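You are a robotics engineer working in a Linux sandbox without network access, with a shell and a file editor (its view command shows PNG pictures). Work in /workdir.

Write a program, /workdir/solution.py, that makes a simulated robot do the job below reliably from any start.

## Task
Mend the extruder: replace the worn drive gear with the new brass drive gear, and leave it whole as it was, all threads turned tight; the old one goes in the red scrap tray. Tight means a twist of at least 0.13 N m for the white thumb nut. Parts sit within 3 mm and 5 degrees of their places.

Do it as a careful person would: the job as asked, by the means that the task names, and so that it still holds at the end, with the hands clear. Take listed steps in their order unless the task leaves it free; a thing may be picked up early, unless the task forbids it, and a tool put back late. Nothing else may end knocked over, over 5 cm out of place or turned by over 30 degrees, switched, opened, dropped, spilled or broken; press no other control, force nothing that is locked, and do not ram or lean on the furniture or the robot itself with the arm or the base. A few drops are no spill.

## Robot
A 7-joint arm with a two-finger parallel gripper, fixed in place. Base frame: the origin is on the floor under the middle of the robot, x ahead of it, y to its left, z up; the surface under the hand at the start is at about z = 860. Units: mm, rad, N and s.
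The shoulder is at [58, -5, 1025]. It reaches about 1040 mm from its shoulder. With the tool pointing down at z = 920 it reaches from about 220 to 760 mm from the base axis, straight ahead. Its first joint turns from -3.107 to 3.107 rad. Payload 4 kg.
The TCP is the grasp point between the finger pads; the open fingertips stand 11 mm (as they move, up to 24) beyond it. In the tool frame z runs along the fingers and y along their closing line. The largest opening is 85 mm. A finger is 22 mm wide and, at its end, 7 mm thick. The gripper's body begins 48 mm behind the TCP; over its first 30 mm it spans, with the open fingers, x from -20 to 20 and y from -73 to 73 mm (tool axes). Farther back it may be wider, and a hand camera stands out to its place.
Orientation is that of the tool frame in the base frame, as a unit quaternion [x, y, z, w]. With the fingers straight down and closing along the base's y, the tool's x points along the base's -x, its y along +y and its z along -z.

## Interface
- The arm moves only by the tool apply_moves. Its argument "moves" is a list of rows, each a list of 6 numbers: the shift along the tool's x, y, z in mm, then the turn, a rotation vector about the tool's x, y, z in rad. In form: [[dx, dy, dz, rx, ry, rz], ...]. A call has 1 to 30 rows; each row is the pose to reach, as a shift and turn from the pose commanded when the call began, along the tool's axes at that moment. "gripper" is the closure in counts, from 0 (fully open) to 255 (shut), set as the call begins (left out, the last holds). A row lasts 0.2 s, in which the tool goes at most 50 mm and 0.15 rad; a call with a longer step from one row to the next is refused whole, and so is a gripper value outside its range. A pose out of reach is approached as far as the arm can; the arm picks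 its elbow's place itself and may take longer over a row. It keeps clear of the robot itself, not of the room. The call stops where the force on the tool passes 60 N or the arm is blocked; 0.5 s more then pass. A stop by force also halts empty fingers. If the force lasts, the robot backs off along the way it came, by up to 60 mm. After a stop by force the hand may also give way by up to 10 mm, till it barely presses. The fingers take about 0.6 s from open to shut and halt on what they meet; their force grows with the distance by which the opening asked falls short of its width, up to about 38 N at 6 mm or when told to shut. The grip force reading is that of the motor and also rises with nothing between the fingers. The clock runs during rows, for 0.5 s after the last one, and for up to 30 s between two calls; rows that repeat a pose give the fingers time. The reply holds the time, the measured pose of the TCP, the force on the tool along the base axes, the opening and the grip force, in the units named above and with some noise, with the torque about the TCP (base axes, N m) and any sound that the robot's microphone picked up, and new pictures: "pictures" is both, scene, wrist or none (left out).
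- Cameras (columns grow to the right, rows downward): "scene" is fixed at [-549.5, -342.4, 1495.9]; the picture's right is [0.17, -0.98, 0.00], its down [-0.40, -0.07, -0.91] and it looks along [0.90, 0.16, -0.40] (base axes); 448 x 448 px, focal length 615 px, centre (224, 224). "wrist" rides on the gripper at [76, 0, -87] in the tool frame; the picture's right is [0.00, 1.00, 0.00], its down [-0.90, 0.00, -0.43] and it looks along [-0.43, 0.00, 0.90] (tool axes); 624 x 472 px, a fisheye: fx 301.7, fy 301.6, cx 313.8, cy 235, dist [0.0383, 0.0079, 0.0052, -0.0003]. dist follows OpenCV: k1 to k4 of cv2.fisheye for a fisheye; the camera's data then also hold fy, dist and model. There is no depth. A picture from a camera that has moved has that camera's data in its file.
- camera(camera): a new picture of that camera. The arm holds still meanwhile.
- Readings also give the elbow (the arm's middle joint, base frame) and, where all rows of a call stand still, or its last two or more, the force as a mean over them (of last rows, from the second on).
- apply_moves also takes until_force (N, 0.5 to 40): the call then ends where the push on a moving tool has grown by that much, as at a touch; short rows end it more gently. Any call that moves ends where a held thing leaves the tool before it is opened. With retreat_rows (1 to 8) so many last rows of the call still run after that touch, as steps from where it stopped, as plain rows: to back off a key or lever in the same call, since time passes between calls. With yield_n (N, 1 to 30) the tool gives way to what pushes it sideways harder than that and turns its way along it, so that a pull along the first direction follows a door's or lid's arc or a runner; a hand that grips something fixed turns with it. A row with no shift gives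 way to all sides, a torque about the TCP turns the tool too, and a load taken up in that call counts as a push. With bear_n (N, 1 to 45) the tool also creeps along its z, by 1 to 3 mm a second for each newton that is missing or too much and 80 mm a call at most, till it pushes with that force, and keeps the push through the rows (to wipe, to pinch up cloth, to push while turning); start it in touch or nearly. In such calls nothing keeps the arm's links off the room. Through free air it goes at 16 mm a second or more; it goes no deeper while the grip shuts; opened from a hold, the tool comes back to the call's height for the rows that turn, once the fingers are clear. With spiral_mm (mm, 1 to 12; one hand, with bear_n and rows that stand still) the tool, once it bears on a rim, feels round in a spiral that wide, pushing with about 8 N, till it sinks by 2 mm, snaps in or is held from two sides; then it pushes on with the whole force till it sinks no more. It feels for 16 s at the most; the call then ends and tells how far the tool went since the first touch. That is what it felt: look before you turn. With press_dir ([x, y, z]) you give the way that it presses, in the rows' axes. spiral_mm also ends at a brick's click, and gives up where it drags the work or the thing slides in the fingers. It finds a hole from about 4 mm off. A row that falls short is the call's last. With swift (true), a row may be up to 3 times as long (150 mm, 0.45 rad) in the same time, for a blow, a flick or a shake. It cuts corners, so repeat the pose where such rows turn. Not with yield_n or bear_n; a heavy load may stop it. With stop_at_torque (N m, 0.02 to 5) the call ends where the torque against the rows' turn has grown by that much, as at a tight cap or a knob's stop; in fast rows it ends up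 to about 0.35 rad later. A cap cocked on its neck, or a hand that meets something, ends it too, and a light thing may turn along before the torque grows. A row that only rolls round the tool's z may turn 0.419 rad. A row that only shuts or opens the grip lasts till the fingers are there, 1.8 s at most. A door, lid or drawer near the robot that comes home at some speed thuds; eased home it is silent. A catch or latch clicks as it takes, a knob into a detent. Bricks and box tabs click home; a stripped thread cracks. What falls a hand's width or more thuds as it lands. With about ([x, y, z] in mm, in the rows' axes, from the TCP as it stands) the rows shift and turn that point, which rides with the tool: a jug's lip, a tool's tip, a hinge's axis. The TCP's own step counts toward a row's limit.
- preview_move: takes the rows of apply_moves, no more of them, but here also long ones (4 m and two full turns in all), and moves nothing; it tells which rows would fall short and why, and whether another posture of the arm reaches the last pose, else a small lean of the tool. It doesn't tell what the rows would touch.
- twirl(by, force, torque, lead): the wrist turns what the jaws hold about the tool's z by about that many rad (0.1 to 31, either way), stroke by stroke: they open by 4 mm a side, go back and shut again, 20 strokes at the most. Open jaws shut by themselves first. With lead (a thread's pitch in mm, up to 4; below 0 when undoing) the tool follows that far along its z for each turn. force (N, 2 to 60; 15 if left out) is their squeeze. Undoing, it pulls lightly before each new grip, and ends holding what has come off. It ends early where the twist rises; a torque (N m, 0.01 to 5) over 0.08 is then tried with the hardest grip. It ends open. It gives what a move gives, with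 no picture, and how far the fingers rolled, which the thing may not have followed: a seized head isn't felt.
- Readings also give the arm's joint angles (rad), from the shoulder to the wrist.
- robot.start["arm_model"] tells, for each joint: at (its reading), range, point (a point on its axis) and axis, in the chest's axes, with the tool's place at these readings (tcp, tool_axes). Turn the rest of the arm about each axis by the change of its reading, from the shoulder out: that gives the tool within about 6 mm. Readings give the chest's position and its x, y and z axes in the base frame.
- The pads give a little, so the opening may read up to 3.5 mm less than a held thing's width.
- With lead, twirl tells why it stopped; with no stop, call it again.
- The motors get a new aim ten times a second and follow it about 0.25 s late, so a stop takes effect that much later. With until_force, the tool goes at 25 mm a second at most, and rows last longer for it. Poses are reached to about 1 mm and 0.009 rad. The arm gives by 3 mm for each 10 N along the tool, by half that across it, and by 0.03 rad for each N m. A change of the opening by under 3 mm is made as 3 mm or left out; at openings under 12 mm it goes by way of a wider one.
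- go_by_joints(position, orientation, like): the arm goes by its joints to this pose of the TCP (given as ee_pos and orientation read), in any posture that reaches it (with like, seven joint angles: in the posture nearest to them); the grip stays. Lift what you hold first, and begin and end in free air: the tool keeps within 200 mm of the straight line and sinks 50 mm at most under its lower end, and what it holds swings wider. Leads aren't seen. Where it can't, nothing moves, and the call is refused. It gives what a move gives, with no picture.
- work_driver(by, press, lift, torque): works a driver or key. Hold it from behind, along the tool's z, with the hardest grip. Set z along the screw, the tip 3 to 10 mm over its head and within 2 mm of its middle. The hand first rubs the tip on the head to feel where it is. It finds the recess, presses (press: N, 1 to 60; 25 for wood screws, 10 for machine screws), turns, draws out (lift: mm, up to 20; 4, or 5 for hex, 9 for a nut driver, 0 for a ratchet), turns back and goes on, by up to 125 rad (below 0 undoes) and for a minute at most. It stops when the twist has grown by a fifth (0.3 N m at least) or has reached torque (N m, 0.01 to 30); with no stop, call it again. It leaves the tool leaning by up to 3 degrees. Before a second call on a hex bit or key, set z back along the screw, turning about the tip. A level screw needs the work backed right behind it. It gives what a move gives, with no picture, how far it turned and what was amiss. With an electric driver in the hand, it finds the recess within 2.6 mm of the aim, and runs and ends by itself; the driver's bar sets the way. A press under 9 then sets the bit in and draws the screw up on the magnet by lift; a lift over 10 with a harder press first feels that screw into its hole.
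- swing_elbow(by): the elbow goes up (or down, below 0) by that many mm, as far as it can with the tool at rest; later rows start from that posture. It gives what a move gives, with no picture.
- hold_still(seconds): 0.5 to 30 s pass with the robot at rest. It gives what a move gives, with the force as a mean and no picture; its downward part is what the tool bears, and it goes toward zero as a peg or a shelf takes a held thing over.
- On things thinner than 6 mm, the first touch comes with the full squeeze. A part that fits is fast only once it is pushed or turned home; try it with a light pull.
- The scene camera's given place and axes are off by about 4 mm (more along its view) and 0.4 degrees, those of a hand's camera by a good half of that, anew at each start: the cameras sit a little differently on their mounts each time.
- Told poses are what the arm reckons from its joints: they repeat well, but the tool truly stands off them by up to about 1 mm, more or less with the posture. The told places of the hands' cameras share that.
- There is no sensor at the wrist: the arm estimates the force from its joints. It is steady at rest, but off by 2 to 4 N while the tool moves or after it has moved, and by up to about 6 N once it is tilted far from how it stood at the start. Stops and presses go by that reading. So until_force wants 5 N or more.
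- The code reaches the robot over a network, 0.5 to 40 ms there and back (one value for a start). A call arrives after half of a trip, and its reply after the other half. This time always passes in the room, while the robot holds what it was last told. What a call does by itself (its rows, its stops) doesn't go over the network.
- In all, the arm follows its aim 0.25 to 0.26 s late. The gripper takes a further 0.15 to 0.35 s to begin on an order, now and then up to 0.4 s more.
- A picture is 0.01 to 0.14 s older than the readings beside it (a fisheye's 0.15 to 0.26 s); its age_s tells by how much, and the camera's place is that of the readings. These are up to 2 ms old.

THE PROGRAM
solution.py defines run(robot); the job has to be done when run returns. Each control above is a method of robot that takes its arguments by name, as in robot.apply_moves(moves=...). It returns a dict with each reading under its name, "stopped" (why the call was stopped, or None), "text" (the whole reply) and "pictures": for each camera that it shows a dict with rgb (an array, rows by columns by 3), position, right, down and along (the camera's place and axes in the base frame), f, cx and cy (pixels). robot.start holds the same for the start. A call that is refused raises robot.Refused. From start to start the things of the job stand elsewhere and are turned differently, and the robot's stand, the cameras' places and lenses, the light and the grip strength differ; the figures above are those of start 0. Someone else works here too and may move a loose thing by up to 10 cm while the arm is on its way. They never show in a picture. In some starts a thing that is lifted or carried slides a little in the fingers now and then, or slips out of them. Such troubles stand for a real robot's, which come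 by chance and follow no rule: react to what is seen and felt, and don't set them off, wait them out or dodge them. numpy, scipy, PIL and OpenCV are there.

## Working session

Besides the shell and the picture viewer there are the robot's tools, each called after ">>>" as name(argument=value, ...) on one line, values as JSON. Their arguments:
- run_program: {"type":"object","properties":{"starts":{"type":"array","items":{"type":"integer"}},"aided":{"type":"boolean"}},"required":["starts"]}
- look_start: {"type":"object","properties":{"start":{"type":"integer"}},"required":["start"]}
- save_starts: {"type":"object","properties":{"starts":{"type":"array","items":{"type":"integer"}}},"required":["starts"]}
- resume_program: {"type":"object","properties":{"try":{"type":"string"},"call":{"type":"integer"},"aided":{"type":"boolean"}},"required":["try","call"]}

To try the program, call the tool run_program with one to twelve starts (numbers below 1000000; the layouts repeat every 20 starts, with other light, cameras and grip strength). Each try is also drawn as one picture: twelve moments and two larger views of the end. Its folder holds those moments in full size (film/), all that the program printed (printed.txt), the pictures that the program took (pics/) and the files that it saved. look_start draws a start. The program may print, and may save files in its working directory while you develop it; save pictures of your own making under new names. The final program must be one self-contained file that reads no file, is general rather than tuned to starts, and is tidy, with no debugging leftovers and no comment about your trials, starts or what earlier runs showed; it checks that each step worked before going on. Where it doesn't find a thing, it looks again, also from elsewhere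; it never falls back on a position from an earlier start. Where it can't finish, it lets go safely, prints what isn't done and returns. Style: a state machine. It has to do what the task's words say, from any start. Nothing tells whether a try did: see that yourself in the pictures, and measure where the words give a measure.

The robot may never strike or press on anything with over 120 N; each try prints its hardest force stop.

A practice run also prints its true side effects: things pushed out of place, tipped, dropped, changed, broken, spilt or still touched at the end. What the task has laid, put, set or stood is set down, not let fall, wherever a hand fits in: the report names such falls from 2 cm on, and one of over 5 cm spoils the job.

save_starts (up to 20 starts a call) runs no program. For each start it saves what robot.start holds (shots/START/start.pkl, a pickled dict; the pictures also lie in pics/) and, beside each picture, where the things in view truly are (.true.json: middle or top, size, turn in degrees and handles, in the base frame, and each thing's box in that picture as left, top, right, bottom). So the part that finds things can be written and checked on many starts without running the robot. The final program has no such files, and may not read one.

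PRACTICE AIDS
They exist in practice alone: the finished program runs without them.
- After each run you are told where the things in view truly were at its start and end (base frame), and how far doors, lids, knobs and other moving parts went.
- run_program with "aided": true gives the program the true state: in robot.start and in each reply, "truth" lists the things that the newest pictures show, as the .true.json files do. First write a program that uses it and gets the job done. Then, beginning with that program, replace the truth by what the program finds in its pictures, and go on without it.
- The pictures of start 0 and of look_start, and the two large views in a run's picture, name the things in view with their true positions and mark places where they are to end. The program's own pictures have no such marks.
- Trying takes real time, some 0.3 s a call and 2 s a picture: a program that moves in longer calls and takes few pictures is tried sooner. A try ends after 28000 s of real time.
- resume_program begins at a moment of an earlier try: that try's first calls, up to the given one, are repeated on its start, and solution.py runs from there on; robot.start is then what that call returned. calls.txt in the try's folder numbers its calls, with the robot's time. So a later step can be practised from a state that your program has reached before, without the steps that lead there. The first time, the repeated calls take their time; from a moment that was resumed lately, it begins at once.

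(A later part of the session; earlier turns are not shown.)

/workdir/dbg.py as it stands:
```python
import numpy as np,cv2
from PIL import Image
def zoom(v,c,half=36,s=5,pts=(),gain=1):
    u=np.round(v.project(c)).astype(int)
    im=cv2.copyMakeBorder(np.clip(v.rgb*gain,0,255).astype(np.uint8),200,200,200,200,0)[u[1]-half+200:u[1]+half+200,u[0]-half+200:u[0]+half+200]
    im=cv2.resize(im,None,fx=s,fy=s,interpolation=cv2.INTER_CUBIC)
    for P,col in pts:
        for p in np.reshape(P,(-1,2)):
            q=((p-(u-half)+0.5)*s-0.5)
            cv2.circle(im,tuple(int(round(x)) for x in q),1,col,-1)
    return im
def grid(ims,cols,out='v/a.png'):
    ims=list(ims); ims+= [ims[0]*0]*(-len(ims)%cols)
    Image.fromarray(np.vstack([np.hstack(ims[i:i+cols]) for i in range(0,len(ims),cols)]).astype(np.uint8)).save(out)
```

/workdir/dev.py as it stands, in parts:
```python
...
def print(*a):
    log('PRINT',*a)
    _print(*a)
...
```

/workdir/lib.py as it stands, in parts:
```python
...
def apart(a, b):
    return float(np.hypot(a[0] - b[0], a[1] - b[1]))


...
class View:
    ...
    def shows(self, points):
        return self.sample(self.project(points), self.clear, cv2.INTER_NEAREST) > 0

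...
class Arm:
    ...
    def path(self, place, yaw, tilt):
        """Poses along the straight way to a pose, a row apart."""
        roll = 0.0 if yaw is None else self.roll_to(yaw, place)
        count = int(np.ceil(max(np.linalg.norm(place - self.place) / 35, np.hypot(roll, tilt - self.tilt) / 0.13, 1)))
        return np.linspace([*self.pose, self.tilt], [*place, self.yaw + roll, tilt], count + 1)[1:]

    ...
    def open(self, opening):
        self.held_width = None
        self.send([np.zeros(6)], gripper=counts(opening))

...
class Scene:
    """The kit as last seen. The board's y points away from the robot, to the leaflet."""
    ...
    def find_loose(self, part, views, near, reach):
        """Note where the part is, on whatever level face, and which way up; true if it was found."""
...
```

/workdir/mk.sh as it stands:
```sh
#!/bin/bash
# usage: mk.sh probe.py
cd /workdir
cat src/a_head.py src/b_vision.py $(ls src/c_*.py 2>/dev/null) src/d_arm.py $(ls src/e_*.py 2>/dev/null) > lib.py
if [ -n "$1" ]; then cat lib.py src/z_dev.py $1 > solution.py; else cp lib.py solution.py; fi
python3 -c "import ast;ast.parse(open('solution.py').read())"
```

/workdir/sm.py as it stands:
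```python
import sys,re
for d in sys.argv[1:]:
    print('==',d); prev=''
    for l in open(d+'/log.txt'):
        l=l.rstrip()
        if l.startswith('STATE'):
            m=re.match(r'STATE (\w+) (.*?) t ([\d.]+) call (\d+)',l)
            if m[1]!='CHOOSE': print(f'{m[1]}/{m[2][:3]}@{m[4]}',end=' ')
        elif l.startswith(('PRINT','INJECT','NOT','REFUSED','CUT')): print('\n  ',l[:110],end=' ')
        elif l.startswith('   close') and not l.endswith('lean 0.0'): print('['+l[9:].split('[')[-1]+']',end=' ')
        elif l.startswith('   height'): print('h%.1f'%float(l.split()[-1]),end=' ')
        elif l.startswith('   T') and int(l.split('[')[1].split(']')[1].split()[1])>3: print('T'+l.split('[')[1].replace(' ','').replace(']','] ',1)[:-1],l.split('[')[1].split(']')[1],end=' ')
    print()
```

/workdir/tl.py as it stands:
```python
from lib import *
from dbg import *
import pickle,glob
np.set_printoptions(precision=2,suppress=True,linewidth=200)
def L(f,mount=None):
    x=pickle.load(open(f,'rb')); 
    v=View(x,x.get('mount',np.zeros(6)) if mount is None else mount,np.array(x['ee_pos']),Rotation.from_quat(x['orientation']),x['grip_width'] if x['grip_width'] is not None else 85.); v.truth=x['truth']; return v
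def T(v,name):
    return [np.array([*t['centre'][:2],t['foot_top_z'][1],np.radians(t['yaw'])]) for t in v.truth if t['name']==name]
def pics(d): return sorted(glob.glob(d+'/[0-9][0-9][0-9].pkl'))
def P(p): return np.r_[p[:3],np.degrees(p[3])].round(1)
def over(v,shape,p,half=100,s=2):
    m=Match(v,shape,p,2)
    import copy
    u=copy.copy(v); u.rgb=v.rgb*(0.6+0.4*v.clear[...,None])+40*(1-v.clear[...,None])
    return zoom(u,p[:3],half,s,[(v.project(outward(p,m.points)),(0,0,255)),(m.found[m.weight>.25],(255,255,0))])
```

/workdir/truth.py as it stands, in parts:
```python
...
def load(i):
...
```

>>> run_program(starts=[50,51,53,54], aided=true)

```text
start 50: the program ran to its end; ended at 1413 s after 518 calls; force stops 3, the hardest at 75 N; side effects: none; picture: runs/020_start50/film.png
truly, at the start (base frame, mm): extruder body middle [375.0, -219.0, 914.0], turned -125.0 degrees; brass drive gear middle [242.0, -302.0, 877.0], turned -135.0 degrees; idler bearing middle [374.0, -233.0, 931.0], turned -125.0 degrees; extruder cover middle [382.0, -223.0, 945.0], turned -125.0 degrees; white thumb nut middle [402.0, -194.0, 955.0], turned -125.0 degrees; white thumb nut middle [361.0, -253.0, 955.0], turned -125.0 degrees; worn drive gear middle [387.0, -215.0, 931.0], turned -125.0 degrees; red scrap tray top [192.0, -393.0, 873.0], turned -135.0 degrees; scrap tray middle [192.0, -393.0, 881.0], turned -135.0 degrees; terminal block middle [212.0, -658.0, 867.0], turned 25.0 degrees; relay board middle [287.0, -604.0, 865.0], turned -135.0 degrees; amplifier board middle [347.0, -544.0, 865.0], turned -135.0 degrees; extruder kit board middle [345.0, -242.0, 868.0], turned -135.0 degrees; pasted board middle [177.0, -742.0, 865.0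], turned -140.0 degrees; relay middle [78.0, -771.0, 869.0], turned -10.0 degrees; extruder leaflet middle [514.0, -372.0, 980.0], turned -135.0 degrees
truly, at the end (base frame, mm): extruder body middle [375.0, -219.0, 914.0], turned -125.0 degrees; brass drive gear middle [484.0, -65.0, 879.0], turned -166.0 degrees; idler bearing middle [374.0, -234.0, 931.0], turned -125.0 degrees; extruder cover middle [264.0, -234.0, 873.0], turned -136.0 degrees; white thumb nut middle [418.0, -113.0, 875.0], turned 134.0 degrees; white thumb nut middle [448.0, -162.0, 875.0], turned -140.0 degrees; worn drive gear middle [190.0, -392.0, 883.0], turned 135.0 degrees; red scrap tray top [192.0, -393.0, 873.0], turned -135.0 degrees; potentiometer middle [647.0, 11.0, 873.0], turned -11.0 degrees; extruder kit board middle [345.0, -242.0, 868.0], turned -135.0 degrees; motor test stand flywheel middle [713.0, -203.0, 920.0], turned to -0.0 degrees (shut 0.0, open 360.0); motor test stand middle [721.0, -212.0, 897.0], turned -135.0 degrees; extruder leaflet middle [514.0, -372.0, 980.0], turned -135.0 degrees; cross screwdriver middle [749.0, 99.0, 875.0], turned -20.0 degrees; cell tester test button middle [814.0, -27.0, 882.0], slid to -0.0 (shut 0.0, open 2.0); cell tester spring contact middle [854.0, -33.0, 888.0], slid to -0.0 (shut 0.0, open 4.0)
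truly, parts that move: motor test stand flywheel turns from 0 (shut) to 360 (open) degrees: -0 at the start, -0 to -0 on the way, -0 at the end; cell tester test button slides from 0 (shut) to 2 (open) mm: -0 at the start, -0 to -0 on the way, -0 at the end; fume extractor power button slides from 0 (shut) to 2 (open) mm: -0 at the start, -0 to -0 on the way, -0 at the end; cell tester spring contact slides from 0 (shut) to 4 (open) mm: -0 at the start, -0 to -0 on the way, -0 at the end
PICK_UP, first thumb nut: the arm was stopped on its way
PICK_UP, first thumb nut: the arm was stopped on its way
PICK_UP, first thumb nut: the arm was stopped on its way
LIFT_OFF, cover: it slipped out of the fingers
LIFT_OFF, worn gear: it slipped out of the fingers

start 51: the program ran to its end; ended at 1224 s after 457 calls; force stops 0; side effects: none; picture: runs/020_start51/film.png
truly, at the start (base frame, mm): extruder body middle [546.0, -149.0, 914.0], turned -144.0 degrees; brass drive gear middle [397.0, -305.0, 877.0], turned -133.0 degrees; idler bearing middle [540.0, -162.0, 931.0], turned -144.0 degrees; extruder cover middle [550.0, -155.0, 945.0], turned -144.0 degrees; white thumb nut middle [579.0, -133.0, 955.0], turned -144.0 degrees; white thumb nut middle [521.0, -176.0, 955.0], turned -144.0 degrees; worn drive gear middle [558.0, -149.0, 931.0], turned -144.0 degrees; red scrap tray top [352.0, -399.0, 873.0], turned -133.0 degrees; extruder kit board middle [497.0, -240.0, 868.0], turned -133.0 degrees
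truly, at the end (base frame, mm): extruder body middle [545.0, -149.0, 914.0], turned -143.0 degrees; brass drive gear middle [558.0, -150.0, 931.0], turned -24.0 degrees; idler bearing middle [540.0, -163.0, 931.0], turned -143.0 degrees; extruder cover middle [495.0, -321.0, 873.0], turned -132.0 degrees; white thumb nut middle [627.0, -43.0, 875.0], turned -50.0 degrees; worn drive gear middle [350.0, -398.0, 883.0], turned -43.0 degrees; red scrap tray top [352.0, -399.0, 873.0], turned -133.0 degrees; extruder kit board middle [497.0, -240.0, 868.0], turned -133.0 degrees; extruder leaflet middle [655.0, -372.0, 980.0], turned -135.0 degrees; motor test stand flywheel middle [854.0, -203.0, 920.0], turned to -0.0 degrees (shut 0.0, open 360.0); potentiometer middle [821.0, -27.0, 873.0], turned -40.0 degrees; motor test stand middle [863.0, -212.0, 897.0], turned -135.0 degrees; scrap tray middle [352.0, -399.0, 881.0], turned -133.0 degrees
truly, parts that move: motor test stand flywheel turns from 0 (shut) to 360 (open) degrees: -0 at the start, -0 to -0 on the way, -0 at the end; cell tester test button slides from 0 (shut) to 2 (open) mm: -0 at the start, -0 to -0 on the way, -0 at the end; fume extractor fan turns from 0 (shut) to 360 (open) degrees: -0 at the start, -0 to -0 on the way, -0 at the end; reflow plate heat dial turns from 0 (shut) to 140 (open) degrees: 0 at the start, 0 to 0 on the way, 0 at the end
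LIFT_OFF, cover: it slipped out of the fingers
LIFT_OFF, worn gear: it slipped out of the fingers

start 53: the program ran to its end; ended at 1138 s after 438 calls; force stops 0; side effects: none; picture: runs/020_start53/film.png
truly, at the start (base frame, mm): extruder body middle [654.0, -188.0, 914.0], turned -138.0 degrees; brass drive gear middle [469.0, -292.0, 877.0], turned -137.0 degrees; idler bearing middle [650.0, -202.0, 931.0], turned -138.0 degrees; extruder cover middle [659.0, -194.0, 945.0], turned -138.0 degrees; white thumb nut middle [686.0, -169.0, 955.0], turned -138.0 degrees; white thumb nut middle [633.0, -218.0, 955.0], turned -138.0 degrees; worn drive gear middle [667.0, -187.0, 931.0], turned -138.0 degrees; red scrap tray top [416.0, -382.0, 873.0], turned -137.0 degrees; extruder kit board middle [574.0, -236.0, 868.0], turned -137.0 degrees; scrap tray middle [416.0, -382.0, 881.0], turned -137.0 degrees; extruder leaflet middle [691.0, -408.0, 980.0], turned -135.0 degrees
truly, at the end (base frame, mm): extruder body middle [654.0, -188.0, 914.0], turned -138.0 degrees; brass drive gear middle [666.0, -187.0, 931.0], turned -137.0 degrees; idler bearing middle [650.0, -202.0, 931.0], turned -138.0 degrees; extruder cover middle [526.0, -331.0, 873.0], turned -137.0 degrees; white thumb nut middle [567.0, -219.0, 875.0], turned 125.0 degrees; white thumb nut middle [591.0, -283.0, 875.0], turned -140.0 degrees; worn drive gear middle [419.0, -382.0, 883.0], turned 133.0 degrees; red scrap tray top [417.0, -382.0, 873.0], turned -137.0 degrees; extruder kit board middle [574.0, -236.0, 868.0], turned -137.0 degrees; extruder leaflet middle [691.0, -408.0, 980.0], turned -135.0 degrees; motor test stand flywheel middle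 [890.0, -239.0, 920.0], turned to -0.0 degrees (shut 0.0, open 360.0); potentiometer middle [872.0, -132.0, 873.0], turned -22.0 degrees; motor test stand middle [898.0, -247.0, 897.0], turned -135.0 degrees; test lead middle [932.0, -342.0, 880.0]; scrap tray middle [417.0, -382.0, 881.0], turned -137.0 degrees; test lead middle [953.0, -322.0, 880.0]
truly, parts that move: motor test stand flywheel turns from 0 (shut) to 360 (open) degrees: -0 at the start, -0 to -0 on the way, -0 at the end; cell tester test button slides from 0 (shut) to 2 (open) mm: -0 at the start, -0 to -0 on the way, -0 at the end; cell tester spring contact slides from 0 (shut) to 4 (open) mm: -0 at the start, -0 to -0 on the way, -0 at the end
LIFT_OFF, cover: it slipped out of the fingers
LIFT_OFF, worn gear: it slipped out of the fingers

start 54: the program ran to its end; ended at 1180 s after 444 calls; force stops 0; side effects: none; picture: runs/020_start54/film.png
truly, at the start (base frame, mm): extruder body middle [589.0, -312.0, 914.0], turned -125.0 degrees; brass drive gear middle [455.0, -382.0, 877.0], turned -137.0 degrees; idler bearing middle [588.0, -327.0, 931.0], turned -125.0 degrees; extruder cover middle [596.0, -317.0, 945.0], turned -125.0 degrees; white thumb nut middle [616.0, -287.0, 955.0], turned -125.0 degrees; white thumb nut middle [575.0, -346.0, 955.0], turned -125.0 degrees; worn drive gear middle [601.0, -308.0, 931.0], turned -125.0 degrees; red scrap tray top [403.0, -472.0, 873.0], turned -137.0 degrees; scrap tray middle [403.0, -472.0, 881.0], turned -137.0 degrees; extruder kit board middle [559.0, -325.0, 868.0], turned -137.0 degrees
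truly, at the end (base frame, mm): extruder body middle [589.0, -312.0, 914.0], turned -125.0 degrees; brass drive gear middle [601.0, -308.0, 931.0], turned -126.0 degrees; idler bearing middle [589.0, -326.0, 931.0], turned -125.0 degrees; extruder cover middle [519.0, -412.0, 873.0], turned 43.0 degrees; white thumb nut middle [648.0, -215.0, 875.0], turned -55.0 degrees; white thumb nut middle [679.0, -269.0, 875.0], turned -141.0 degrees; worn drive gear middle [403.0, -473.0, 883.0], turned 133.0 degrees; red scrap tray top [403.0, -472.0, 873.0], turned -137.0 degrees; extruder kit board middle [559.0, -325.0, 868.0], turned -137.0 degrees; extruder leaflet middle [726.0, -443.0, 980.0], turned -135.0 degrees; scrap tray middle [403.0, -472.0, 881.0], turned -137.0 degrees; motor test stand flywheel middle [925.0, -274.0, 920.0], turned to -0.0 degrees (shut 0.0, open 360.0); amplifier board middle [559.0, -615.0, 865.0], turned -135.0 degrees; motor test stand middle [933.0, -283.0, 897.0], turned -135.0 degrees; relay board middle [499.0, -675.0, 865.0], turned -135.0 degrees
truly, parts that move: motor test stand flywheel turns from 0 (shut) to 360 (open) degrees: -0 at the start, -0 to -0 on the way, -0 at the end
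UNSCREW, first thumb nut: it slipped out of the fingers
LIFT_OFF, cover: it slipped out of the fingers
LIFT_OFF, worn gear: it slipped out of the fingers
```

```bash
cd /workdir; sed -i "s/print('T'+l.split.*/print('T%s'%(l.split('[')[1].split(']')[1].split()[1]),end=' ')/" sm.py; python3 sm.py runs/020_start5{0,1,3,4} | sed -E 's/\[[0-9. -]+\] lean/L/g'; grep -n -B8 "was stopped on" runs/020_start50/log.txt | cut -c1-330 | head -40
```

```text
== runs/020_start50
SURVEY/@0 CALIBRATE/@13 UNSCREW/fir@31 h-0.4 
   INJECT first thumb nut flip SEARCH/fir@58 PICK_UP/fir@61 
   INJECT first thumb nut t45 SEARCH/fir@81 PICK_UP/fir@84 T180 L 180.0] T180 L 180.0] T180 TURN_UP/fir@100 SEARCH/fir@111 PICK_UP/fir@114 L 90.0] T90 L 47.0] T90 L 90.0] T90 L 90.0] T90 
   PRINT PICK_UP, first thumb nut: the arm was stopped on its way RECOVER/fir@142 SEARCH/fir@145 PICK_UP/fir@148 L 90.0] T90 L 90.0] T90 L 90.0] T90 
   PRINT PICK_UP, first thumb nut: the arm was stopped on its way RECOVER/fir@165 SEARCH/fir@168 PICK_UP/fir@172 L 90.0] T90 L 90.0] T90 L 27.0] T90 L 27.0] T90 
   PRINT PICK_UP, first thumb nut: the arm was stopped on its way RECOVER/fir@192 SEARCH/fir@195 PICK_UP/fir@198 L 27.0] T90 L 47.0] T90 L 90.0] T90 L 90.0] T90 TURN_UP/fir@228 SEARCH/fir@235 PICK_UP/fir@238 
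   INJECT first thumb nut flip SEARCH/fir@261 PICK_UP/fir@264 L 90.0] T90 L 90.0] T90 L 90.0] T90 L 90.0] T90 
   INJECT first thumb nut flip2 SEARCH/fir@304 PICK_UP/fir@307 L 27.0] T180 T180 L 180.0] T180 L 180.0] T180 TURN_UP/fir@329 SEARCH/fir@340 SEARCH/bra@343 UNSCREW/sec@346 h-0.6 PARK/sec@363 LIFT_OFF/cov@372 
   INJECT cover drop 
   PRINT LIFT_OFF, cover: it slipped out of the fingers RECOVER/cov@384 SEARCH/fir@387 SEARCH/sec@390 SEARCH/cov@393 h-0.3 SEARCH/bra@397 LIFT_OFF/cov@401 PARK/cov@409 LIFT_OFF/wor@418 
   INJECT worn gear drop 
   PRINT LIFT_OFF, worn gear: it slipped out of the fingers RECOVER/wor@429 SEARCH/fir@432 SEARCH/sec@435 SEARCH/cov@438 SEARCH/wor@441 h1.0 SEARCH/bra@445 LIFT_OFF/wor@449 
   INJECT worn gear t0 SEARCH/wor@469 PICK_UP/wor@472 L 90.0] T90 SCRAP/wor@480 PICK_UP/bra@495 
   INJECT brass gear t0 
   CUT 
== runs/020_start51
SURVEY/@0 CALIBRATE/@13 UNSCREW/fir@31 h-0.1 
   INJECT first thumb nut flip SEARCH/fir@57 PICK_UP/fir@60 L 27.0] T16 TURN_UP/fir@67 SEARCH/fir@74 PICK_UP/fir@77 
   INJECT first thumb nut t45 SEARCH/fir@93 PICK_UP/fir@96 L 90.0] T90 TURN_UP/fir@106 SEARCH/fir@113 PICK_UP/fir@116 
   INJECT first thumb nut flip SEARCH/fir@133 PICK_UP/fir@136 L 90.0] T90 
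   INJECT first thumb nut flip2 SEARCH/fir@152 PICK_UP/fir@155 L 180.0] T180 TURN_UP/fir@166 SEARCH/fir@173 UNSCREW/sec@177 h-0.4 PARK/sec@197 LIFT_OFF/cov@206 
   INJECT cover drop 
   PRINT LIFT_OFF, cover: it slipped out of the fingers RECOVER/cov@217 SEARCH/fir@220 SEARCH/sec@223 SEARCH/cov@226 h-0.3 SEARCH/bra@230 LIFT_OFF/cov@234 PARK/cov@245 LIFT_OFF/wor@254 
   INJECT worn gear drop 
   PRINT LIFT_OFF, worn gear: it slipped out of the fingers RECOVER/wor@267 SEARCH/fir@270 SEARCH/sec@273 SEARCH/cov@276 SEARCH/wor@279 h0.9 SEARCH/bra@283 LIFT_OFF/wor@287 
   INJECT worn gear t0 SEARCH/wor@306 PICK_UP/wor@310 L 90.0] T90 SCRAP/wor@319 PICK_UP/bra@330 
   INJECT brass gear t0 SEARCH/bra@356 PICK_UP/bra@360 L 90.0] T90 TURN_UP/bra@367 SEARCH/bra@379 PICK_UP/bra@382 
   INJECT brass gear t0 SEARCH/bra@401 PICK_UP/bra@404 L 90.0] T90 TURN_UP/bra@416 SEARCH/bra@428 PICK_UP/bra@431 PUT_ON/bra@442 h0.4 
   CUT 
== runs/020_start53
SURVEY/@0 CALIBRATE/@13 UNSCREW/fir@31 h-0.1 
   INJECT first thumb nut flip SEARCH/fir@59 PICK_UP/fir@62 
   INJECT first thumb nut t45 SEARCH/fir@80 PICK_UP/fir@84 L 90.0] T90 L 27.0] T90 L 27.0] T90 TURN_UP/fir@110 SEARCH/fir@118 PICK_UP/fir@121 
   INJECT first thumb nut flip SEARCH/fir@139 PICK_UP/fir@142 PARK/fir@156 UNSCREW/sec@163 h-0.3 PARK/sec@181 LIFT_OFF/cov@190 
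   INJECT cover drop 
   PRINT LIFT_OFF, cover: it slipped out of the fingers RECOVER/cov@204 SEARCH/fir@207 SEARCH/sec@210 SEARCH/cov@213 h-0.7 SEARCH/bra@217 LIFT_OFF/cov@221 PARK/cov@229 LIFT_OFF/wor@238 
   INJECT worn gear drop 
   PRINT LIFT_OFF, worn gear: it slipped out of the fingers RECOVER/wor@250 SEARCH/fir@253 SEARCH/sec@256 SEARCH/cov@259 SEARCH/wor@262 h-0.5 SEARCH/bra@269 LIFT_OFF/wor@272 
   INJECT worn gear t0 SEARCH/wor@289 PICK_UP/wor@292 L 90.0] T90 SCRAP/wor@304 PICK_UP/bra@319 
   INJECT brass gear t0 SEARCH/bra@345 PICK_UP/bra@348 L 90.0] T90 TURN_UP/bra@358 SEARCH/bra@365 PICK_UP/bra@368 T180 
   INJECT brass gear t0 SEARCH/bra@389 PICK_UP/bra@392 L 90.0] T90 TURN_UP/bra@401 SEARCH/bra@408 PICK_UP/bra@411 PUT_ON/bra@425 h-0.5 
   CUT 
== runs/020_start54
SURVEY/@0 CALIBRATE/@13 UNSCREW/fir@31 h-0.5 
   INJECT first thumb nut drop 
   PRINT UNSCREW, first thumb nut: it slipped out of the fingers RECOVER/fir@50 SEARCH/fir@53 h5.5 SEARCH/bra@57 UNSCREW/fir@61 h5.7 
   INJECT first thumb nut flip SEARCH/fir@82 PICK_UP/fir@86 
   INJECT first thumb nut t45 SEARCH/fir@109 PICK_UP/fir@112 L 90.0] T90 TURN_UP/fir@119 SEARCH/fir@128 UNSCREW/sec@131 h-0.4 PARK/sec@148 LIFT_OFF/cov@157 
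   INJECT cover drop 
   PRINT LIFT_OFF, cover: it slipped out of the fingers RECOVER/cov@168 SEARCH/fir@171 SEARCH/sec@174 SEARCH/cov@177 h0.0 SEARCH/bra@181 LIFT_OFF/cov@185 PARK/cov@194 LIFT_OFF/wor@203 
   INJECT worn gear drop 
   PRINT LIFT_OFF, worn gear: it slipped out of the fingers RECOVER/wor@214 SEARCH/fir@217 SEARCH/sec@220 SEARCH/cov@223 SEARCH/wor@226 h1.3 SEARCH/bra@230 LIFT_OFF/wor@234 
   INJECT worn gear t0 SEARCH/wor@254 PICK_UP/wor@257 L 90.0] T90 SCRAP/wor@269 PICK_UP/bra@284 L 90.0] 
   INJECT brass gear t0 SEARCH/bra@314 PICK_UP/bra@317 L 90.0] T90 TURN_UP/bra@331 SEARCH/bra@338 PICK_UP/bra@341 L 90.0] T180 T180 L 90.0] T180 T180 
   INJECT brass gear t0 SEARCH/bra@377 PICK_UP/bra@380 L 90.0] T90 TURN_UP/bra@393 SEARCH/bra@400 PICK_UP/bra@404 L 90.0] L 90.0] PUT_ON/bra@430 h1.2 
   CUT 
294-   bfit best lean90 [ 368.4 -168.5  892.2   37.4] -> [ 369.5 -166.5  892.2  235.1] 0.51
295-   bfit best lean90 [ 402.9 -174.5  904.2   56.1] -> [ 403.4 -171.5  904.2  234. ] 0.52
296-   close first thumb nut [ 403.4 -171.5  904.2  234. ] lean 90.0
297-   T white thumb nut [419.0, -129.0, 881.0] -165.0 90 [867.0, 894.0]
298-   T white thumb nut [361.0, -252.0, 955.0] -125.0 0 [949.0, 962.0]
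299-#140 mv {n:4,end:[0.31,0.15,-77.5,0.0,0.0,0.0]} | t 488.3 p [419.6, -131.2, 1002.5] ypr [103.6   0.2   0. ] F [-1.0, 1.6, -1.8] Tz 0.33 w 36.7 0.1 q37 1.531 -0.321 
300-#141 mv {n:18,end:[35.32,25.21,0.61,0.0,-0.0,-2.28]} | t 492.5 p [404.1, -171.6, 1001.2] ypr [-126.1   -0.1    0.5] F [0.0, 1.5, -0.2] Tz -0.05 w 36.7 0.1 q37 0.874 1.665 
301-#142 mv {n:2,end:[-0.16,-1.17,68.99,0.01,0.0,-0.0]} | t 493.5 p [403.5, -171.7, 971.7] ypr [-126.3   -0.1   -0.1] F [-1.1, 0.4, 4.7] Tz 0.12 w 36.7 0.3 q37 0.883 1.716 stops so far: 1, the hardest at 60 N ; stopped in row 2: the force on the tool passed its limit at 60 N (the readings are from after the stop); the commanded 
302:PRINT PICK_UP, first thumb nut: the arm was stopped on its way
--
353-   bfit best lean90 [ 348.8 -218.7  904.2  325. ] -> [ 344.6 -218.9  904.2  599.5] 0.56
354-   bfit best lean90 [ 359.3 -269.7  904.2    0. ] -> [ 361.4 -265.8  904.2  284.7] 0.53
355-   close first thumb nut [ 344.6 -218.9  904.2  599.5] lean 90.0
356-   T white thumb nut [419.0, -129.0, 881.0] -165.0 90 [867.0, 894.0]
357-   T white thumb nut [361.0, -252.0, 955.0] -125.0 0 [949.0, 962.0]
358-#163 mv {n:1,end:[-0.02,0.01,-11.0,0.0,0.0,0.0]} | t 549.4 p [349.1, -218.4, 1002.2] ypr [144.8  -0.1   0. ] F [-0.9, 1.2, 0.2] Tz 0.09 w 36.7 0.0 q37 1.281 0.449 stops so far: 1, the hardest at 60 N
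359-#164 mv {n:13,end:[-3.35,3.02,0.21,-0.0,0.0,-1.65]} | t 552.5 p [345.0, -219.0, 1002.0] ypr [-120.5   -0.2    0.3] F [-0.9, -0.7, 0.0] Tz -0.02 w 36.7 0.0 q37 0.85 1.894 stops so far: 1, the hardest at 60 N
360-#165 mv {n:2,end:[0.07,-0.72,69.8,0.01,0.0,0.0]} | t 553.5 p [345.8, -219.9, 983.4] ypr [-120.7   -0.4    0.2] F [-0.7, 2.0, 3.1] Tz 0.09 w 36.7 0.1 q37 0.881 1.934 stops so far: 2, the hardest at 60 N ; stopped in row 2: the force on the tool passed its limit at 60 N (the readings are from after the stop); the commanded pos
361:PRINT PICK_UP, first thumb nut: the arm was stopped on its way
--
416-   bfit best lean90 [ 392.6 -336.2  883.2  130.8] -> [ 387.6 -331.5  883.2  314.7] 0.64
417-   bfit best lean90 [ 446.6 -282.2  883.2  130.8] -> [ 442.5 -277.8  883.2  314.3] 0.54
418-   close first thumb nut [ 378.8 -270.6  901.   183.8] lean 27.0
419-   T white thumb nut [419.0, -129.0, 881.0] -165.0 90 [867.0, 894.0]
420-   T white thumb nut [361.0, -252.0, 955.0] -125.0 0 [949.0, 962.0]
421-#190 mv {n:2,end:[-0.02,0.05,-25.8,0.0,0.0,0.0]} | t 626.3 p [411.4, -286.7, 1002.3] ypr [-145.6    0.     0.3] F [-0.6, 0.0, -1.1] Tz -0.08 w 36.7 0.0 q37 0.822 1.609 stops so far: 2, the hardest at 60 N
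422-#191 mv {n:5,end:[-17.77,-31.76,0.15,0.0,-0.0,0.53]} | t 627.8 p [378.9, -270.1, 1001.0] ypr [-176.2   -0.1   -0.2] F [0.2, 0.3, -0.8] Tz 0.01 w 36.7 0.1 q37 0.99 1.145 stops so far: 2, the hardest at 60 N
423-#192 mv {n:3,end:[-0.01,0.74,71.97,-0.0,0.0,-0.0]} | t 629.0 p [381.0, -269.1, 979.4] ypr [-176.     0.4   -1.8] F [0.5, 0.7, -2.6] Tz 0.0 w 47.9 0.5 q37 0.976 1.196 stops so far: 3, the hardest at 75 N ; stopped in row 3: the force on the tool passed its limit at 75 N (the readings are from after the stop); the commanded po
424:PRINT PICK_UP, first thumb nut: the arm was stopped on its way
```

```bash
cd /workdir && cat > t19.py <<'EOF'
from tl import *
import sys,time,os,lib
from multiprocessing import Pool
def cases(d):
    states=sorted((int(f.split('_')[-1][:-4]),f) for f in glob.glob(d+'/state_*'))
    known={}; out=[]
    for f in pics(d):
        n=int(os.path.basename(f)[:-4]); st=[g for k,g in states if k<n and k>0]
        x=pickle.load(open(f,'rb'))
        if not st: continue
        st=pickle.load(open(st[-1],'rb'))
        if st['scene']['tray'] is None or st['part'] is None or st['state'] not in('SEARCH','PICK_UP','PARK','SCRAP'): continue
        if x['grip_width']<28 or st['part']==2: continue
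        out.append((f,st))
    return out
def build(st):
    sc=Scene(); sc.__dict__.update(st['scene']); sc.clutter=np.array(sc.clutter)[:,:2]
    for p,x in zip(sc.parts,st['parts']): p.__dict__.update(x)
    return sc,sc.parts[st['part']]
def one(c):
    f,st=c; v=L(f); sc,part=build(st)
    key='nut' if st['part']<2 else part.name.split()[0]
    ts=[t for t in v.truth if key in t['name'] and t['foot_top_z'][0]<880 and not any(p is not part and p.pose is not None and apart(p.pose,t['centre'])<8 for p in sc.parts)]
    t=ts[0] if ts else None
    close=v.tcp[2]<990
    part.mounted=False
    t0=time.time(); ok=sc.find_loose(part,[v],np.r_[v.tcp[:2]+[2,1],880,sc.board[3]],30 if close else 160); dt=time.time()-t0
    inview=t is not None and v.shows(np.array([t['centre']],float))[0] and apart(t['centre'],v.tcp)<(40 if close else 150)
    if not ok: res='MISS' if inview else 'none'
    elif t is None or apart(part.pose,t['centre'])>8: res='FALSE'
    else:
        tl=t['tilt']; tl=0 if key!='nut' and tl>150 else tl
        res='ok' if abs(np.degrees(part.kind.lean)-tl)<20 and abs(part.pose[2]-part.kind.height-(873 if apart(part.pose,sc.tray)<30 else 869))<1 else 'POSTURE'
    return f,key,'close' if close else 'far',None if t is None else t['tilt'],res,int(np.degrees(part.kind.lean)),None if not ok else P(part.pose),None if not ok or t is None else round(apart(part.pose,t['centre']),1),round(dt,1)
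if __name__=='__main__':
    C=[c for d in sys.argv[1:] for c in cases(d)]
    with Pool(2) as p: R=p.map(one,C,4)
    from collections import Counter
    for k,n in sorted(Counter((r[1],r[2],'-' if r[3] is None else 'up' if r[3]<10 or r[3]>150 and r[1]!='nut' else 'fallen',r[4]) for r in R).items()): print(k,n)
    for r in R:
        if r[4].isupper(): print(r[0][5:],*r[1:])
    print('time',np.mean([r[-1] for r in R]),max(r[-1] for r in R))
EOF
./mk.sh && export OMP_NUM_THREADS=1 && time python3 t19.py runs/020_start* runs/018_start4{4,5,8}
```

```text
('brass', 'close', 'fallen', 'ok') 6
('brass', 'close', 'up', 'FALSE') 7
('brass', 'close', 'up', 'MISS') 5
('brass', 'close', 'up', 'POSTURE') 1
('brass', 'close', 'up', 'ok') 11
('brass', 'far', 'fallen', 'POSTURE') 1
('brass', 'far', 'fallen', 'ok') 5
('brass', 'far', 'up', 'ok') 27
('nut', 'close', 'fallen', 'FALSE') 8
('nut', 'close', 'fallen', 'MISS') 2
('nut', 'close', 'fallen', 'POSTURE') 2
('nut', 'close', 'fallen', 'none') 6
('nut', 'close', 'fallen', 'ok') 14
('nut', 'close', 'up', 'ok') 16
('nut', 'far', '-', 'FALSE') 1
('nut', 'far', 'fallen', 'FALSE') 13
('nut', 'far', 'fallen', 'POSTURE') 4
('nut', 'far', 'fallen', 'ok') 12
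('nut', 'far', 'up', 'ok') 30
('worn', 'close', '-', 'FALSE') 4
('worn', 'close', 'fallen', 'MISS') 2
('worn', 'close', 'fallen', 'ok') 6
('worn', 'close', 'up', 'MISS') 3
('worn', 'close', 'up', 'none') 1
('worn', 'close', 'up', 'ok') 3
('worn', 'far', '-', 'FALSE') 1
('worn', 'far', 'fallen', 'ok') 6
('worn', 'far', 'up', 'FALSE') 4
('worn', 'far', 'up', 'ok') 5
020_start50/114.pkl nut far 90 FALSE 27 [324.3 -89.6 880.  185.3] 102.5 13.0
020_start50/118.pkl nut close 90 FALSE 90 [326.4 -92.1 883.2 269.3] 99.7 3.5
020_start50/127.pkl nut far 90 POSTURE 47 [ 419.8 -132.4  891.5   89.2] 3.5 15.0
020_start50/131.pkl nut close 90 MISS 0 None None 4.6
020_start50/135.pkl nut far 90 FALSE 90 [ 338.8 -213.1  904.2  315.7] 116.2 13.5
020_start50/139.pkl nut close 90 FALSE 90 [ 403.5 -171.5  904.2  234. ] 45.3 5.8
020_start50/152.pkl nut close 90 FALSE 90 [ 400.1 -175.8  904.2   54.3] 50.5 6.3
020_start50/157.pkl nut far 90 FALSE 90 [ 268.1 -137.1  883.2  224.1] 151.1 14.5
020_start50/162.pkl nut far 90 FALSE 47 [ 198.3 -370.5  895.5  405.5] 327.2 17.5
020_start50/172.pkl nut far 90 FALSE 90 [ 345.3 -219.9  904.2  325.3] 117.0 17.3
020_start50/176.pkl nut far 90 FALSE 27 [ 242.  -302.7  889.   324.4] 248.0 14.2
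020_start50/185.pkl nut far 90 FALSE 27 [ 310.5 -127.2  880.   337.1] 108.5 15.6
020_start50/189.pkl nut close 90 FALSE 90 [ 412.  -281.7  892.2  314.7] 152.9 7.4
020_start50/198.pkl nut far 90 FALSE 27 [ 292.8 -117.6  880.   156.2] 126.8 17.1
020_start50/202.pkl nut close 90 FALSE 90 [ 308.  -100.6  883.2   56.3] 114.6 4.3
020_start50/207.pkl nut close 90 FALSE 90 [311.2 -93.9 883.2  57.3] 113.4 4.9
020_start50/212.pkl nut close 90 FALSE 90 [323.6 -90.5 883.2 419.1] 102.9 4.5
020_start50/221.pkl nut far 90 FALSE 90 [337.2 -91.4 883.2 315. ] 90.0 10.9
020_start50/264.pkl nut far 90 FALSE 27 [370.5 -76.3 880.  433.8] 76.5 13.2
020_start50/276.pkl nut close 90 FALSE 90 [ 401.6 -176.7  904.2   54.1] 53.5 5.2
020_start50/281.pkl nut far 90 FALSE 90 [ 311.8 -112.5  883.2  446.6] 115.4 15.7
020_start50/286.pkl nut close 90 MISS 0 None None 4.0
020_start50/315.pkl nut far 180 POSTURE 27 [ 416.  -127.8  889.   351.6] 5.1 1.8
020_start50/319.pkl nut close 180 POSTURE 0 [ 421.5 -129.7  882.   180. ] 0.9 4.7
020_start50/445.pkl worn close None FALSE 90 [ 350.8 -263.7  900.8   44.4] None 2.4
020_start51/283.pkl worn close None FALSE 90 [ 512.5 -134.8  900.8  208. ] None 2.0
020_start51/335.pkl brass close 0 MISS 0 None None 0.8
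020_start51/404.pkl brass far 90 POSTURE 0 [ 476.7 -204.4  885.   180. ] 2.3 2.8
020_start53/084.pkl nut far 90 FALSE 90 [ 651.  -239.7  904.2  222.9] 96.3 15.7
020_start53/088.pkl nut far 90 POSTURE 27 [ 553.2 -228.   889.   307.6] 3.5 11.7
020_start53/098.pkl nut far 90 POSTURE 27 [ 552.3 -227.2  889.   157.5] 4.7 14.9
020_start53/102.pkl nut close 90 POSTURE 27 [ 552.7 -228.1  889.   302.4] 3.7 4.3
020_start53/266.pkl worn close None FALSE 0 [ 624.2 -180.5  897.   180. ] None 2.6
020_start53/269.pkl worn far None FALSE 0 [ 627.  -174.1  897.   180. ] None 5.2
020_start53/296.pkl worn close 90 MISS 0 None None 1.6
020_start53/324.pkl brass close 0 FALSE 90 [ 479.6 -290.3  888.2   85.8] 9.7 0.7
020_start54/057.pkl nut far None FALSE 47 [ 537.8 -415.6  891.5   18.7] None 17.0
020_start54/112.pkl nut far 90 FALSE 90 [ 619.3 -262.8  904.2  333.6] 55.1 17.0
020_start54/230.pkl worn close None FALSE 90 [ 553.3 -307.3  900.8  133.8] None 2.5
020_start54/261.pkl worn close 90 MISS 0 None None 1.2
020_start54/289.pkl brass close 0 FALSE 90 [ 463.1 -381.2  888.2  261.4] 8.2 0.8
020_start54/294.pkl brass close 0 POSTURE 90 [ 453.9 -385.9  888.2  198.4] 4.1 1.1
020_start54/346.pkl brass close 180 FALSE 90 [ 518.8 -328.5  888.2  262.6] 8.8 0.9
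020_start54/356.pkl brass close 180 FALSE 90 [ 518.5 -332.1  888.2  263.1] 9.1 1.3
020_start54/408.pkl brass close 0 FALSE 90 [ 519.2 -329.3  888.2   80.5] 11.2 0.8
020_start54/418.pkl brass close 0 FALSE 90 [ 520.1 -330.9  888.2   64.1] 12.2 0.8
018_start44/144.pkl worn far 180 FALSE 90 [ 401.2 -428.1  892.8  493.4] 147.4 5.3
018_start44/155.pkl worn far 180 FALSE 0 [ 401.5 -301.2  876.   180. ] 97.8 5.0
018_start44/162.pkl worn close 180 MISS 0 None None 1.4
018_start44/166.pkl worn far 180 FALSE 90 [ 374.5 -453.5  892.8  313.4] 184.1 5.2
018_start44/189.pkl brass close 0 MISS 0 None None 0.8
018_start44/214.pkl brass close 180 MISS 0 None None 0.9
018_start45/165.pkl worn close 180 MISS 0 None None 1.4
018_start45/193.pkl brass close 0 MISS 0 None None 0.5
018_start45/218.pkl brass close 180 MISS 0 None None 0.6
018_start48/155.pkl worn close 180 MISS 0 None None 1.3
018_start48/159.pkl worn far 180 FALSE 0 [ 540.1 -129.5  897.   180. ] 200.1 5.2
018_start48/188.pkl brass close 0 FALSE 90 [ 437.5 -190.   888.2  262.2] 8.6 0.9
time 3.3859223300970878 17.5
real	5m54.357s
user	11m33.307s
sys	0m1.112s
```

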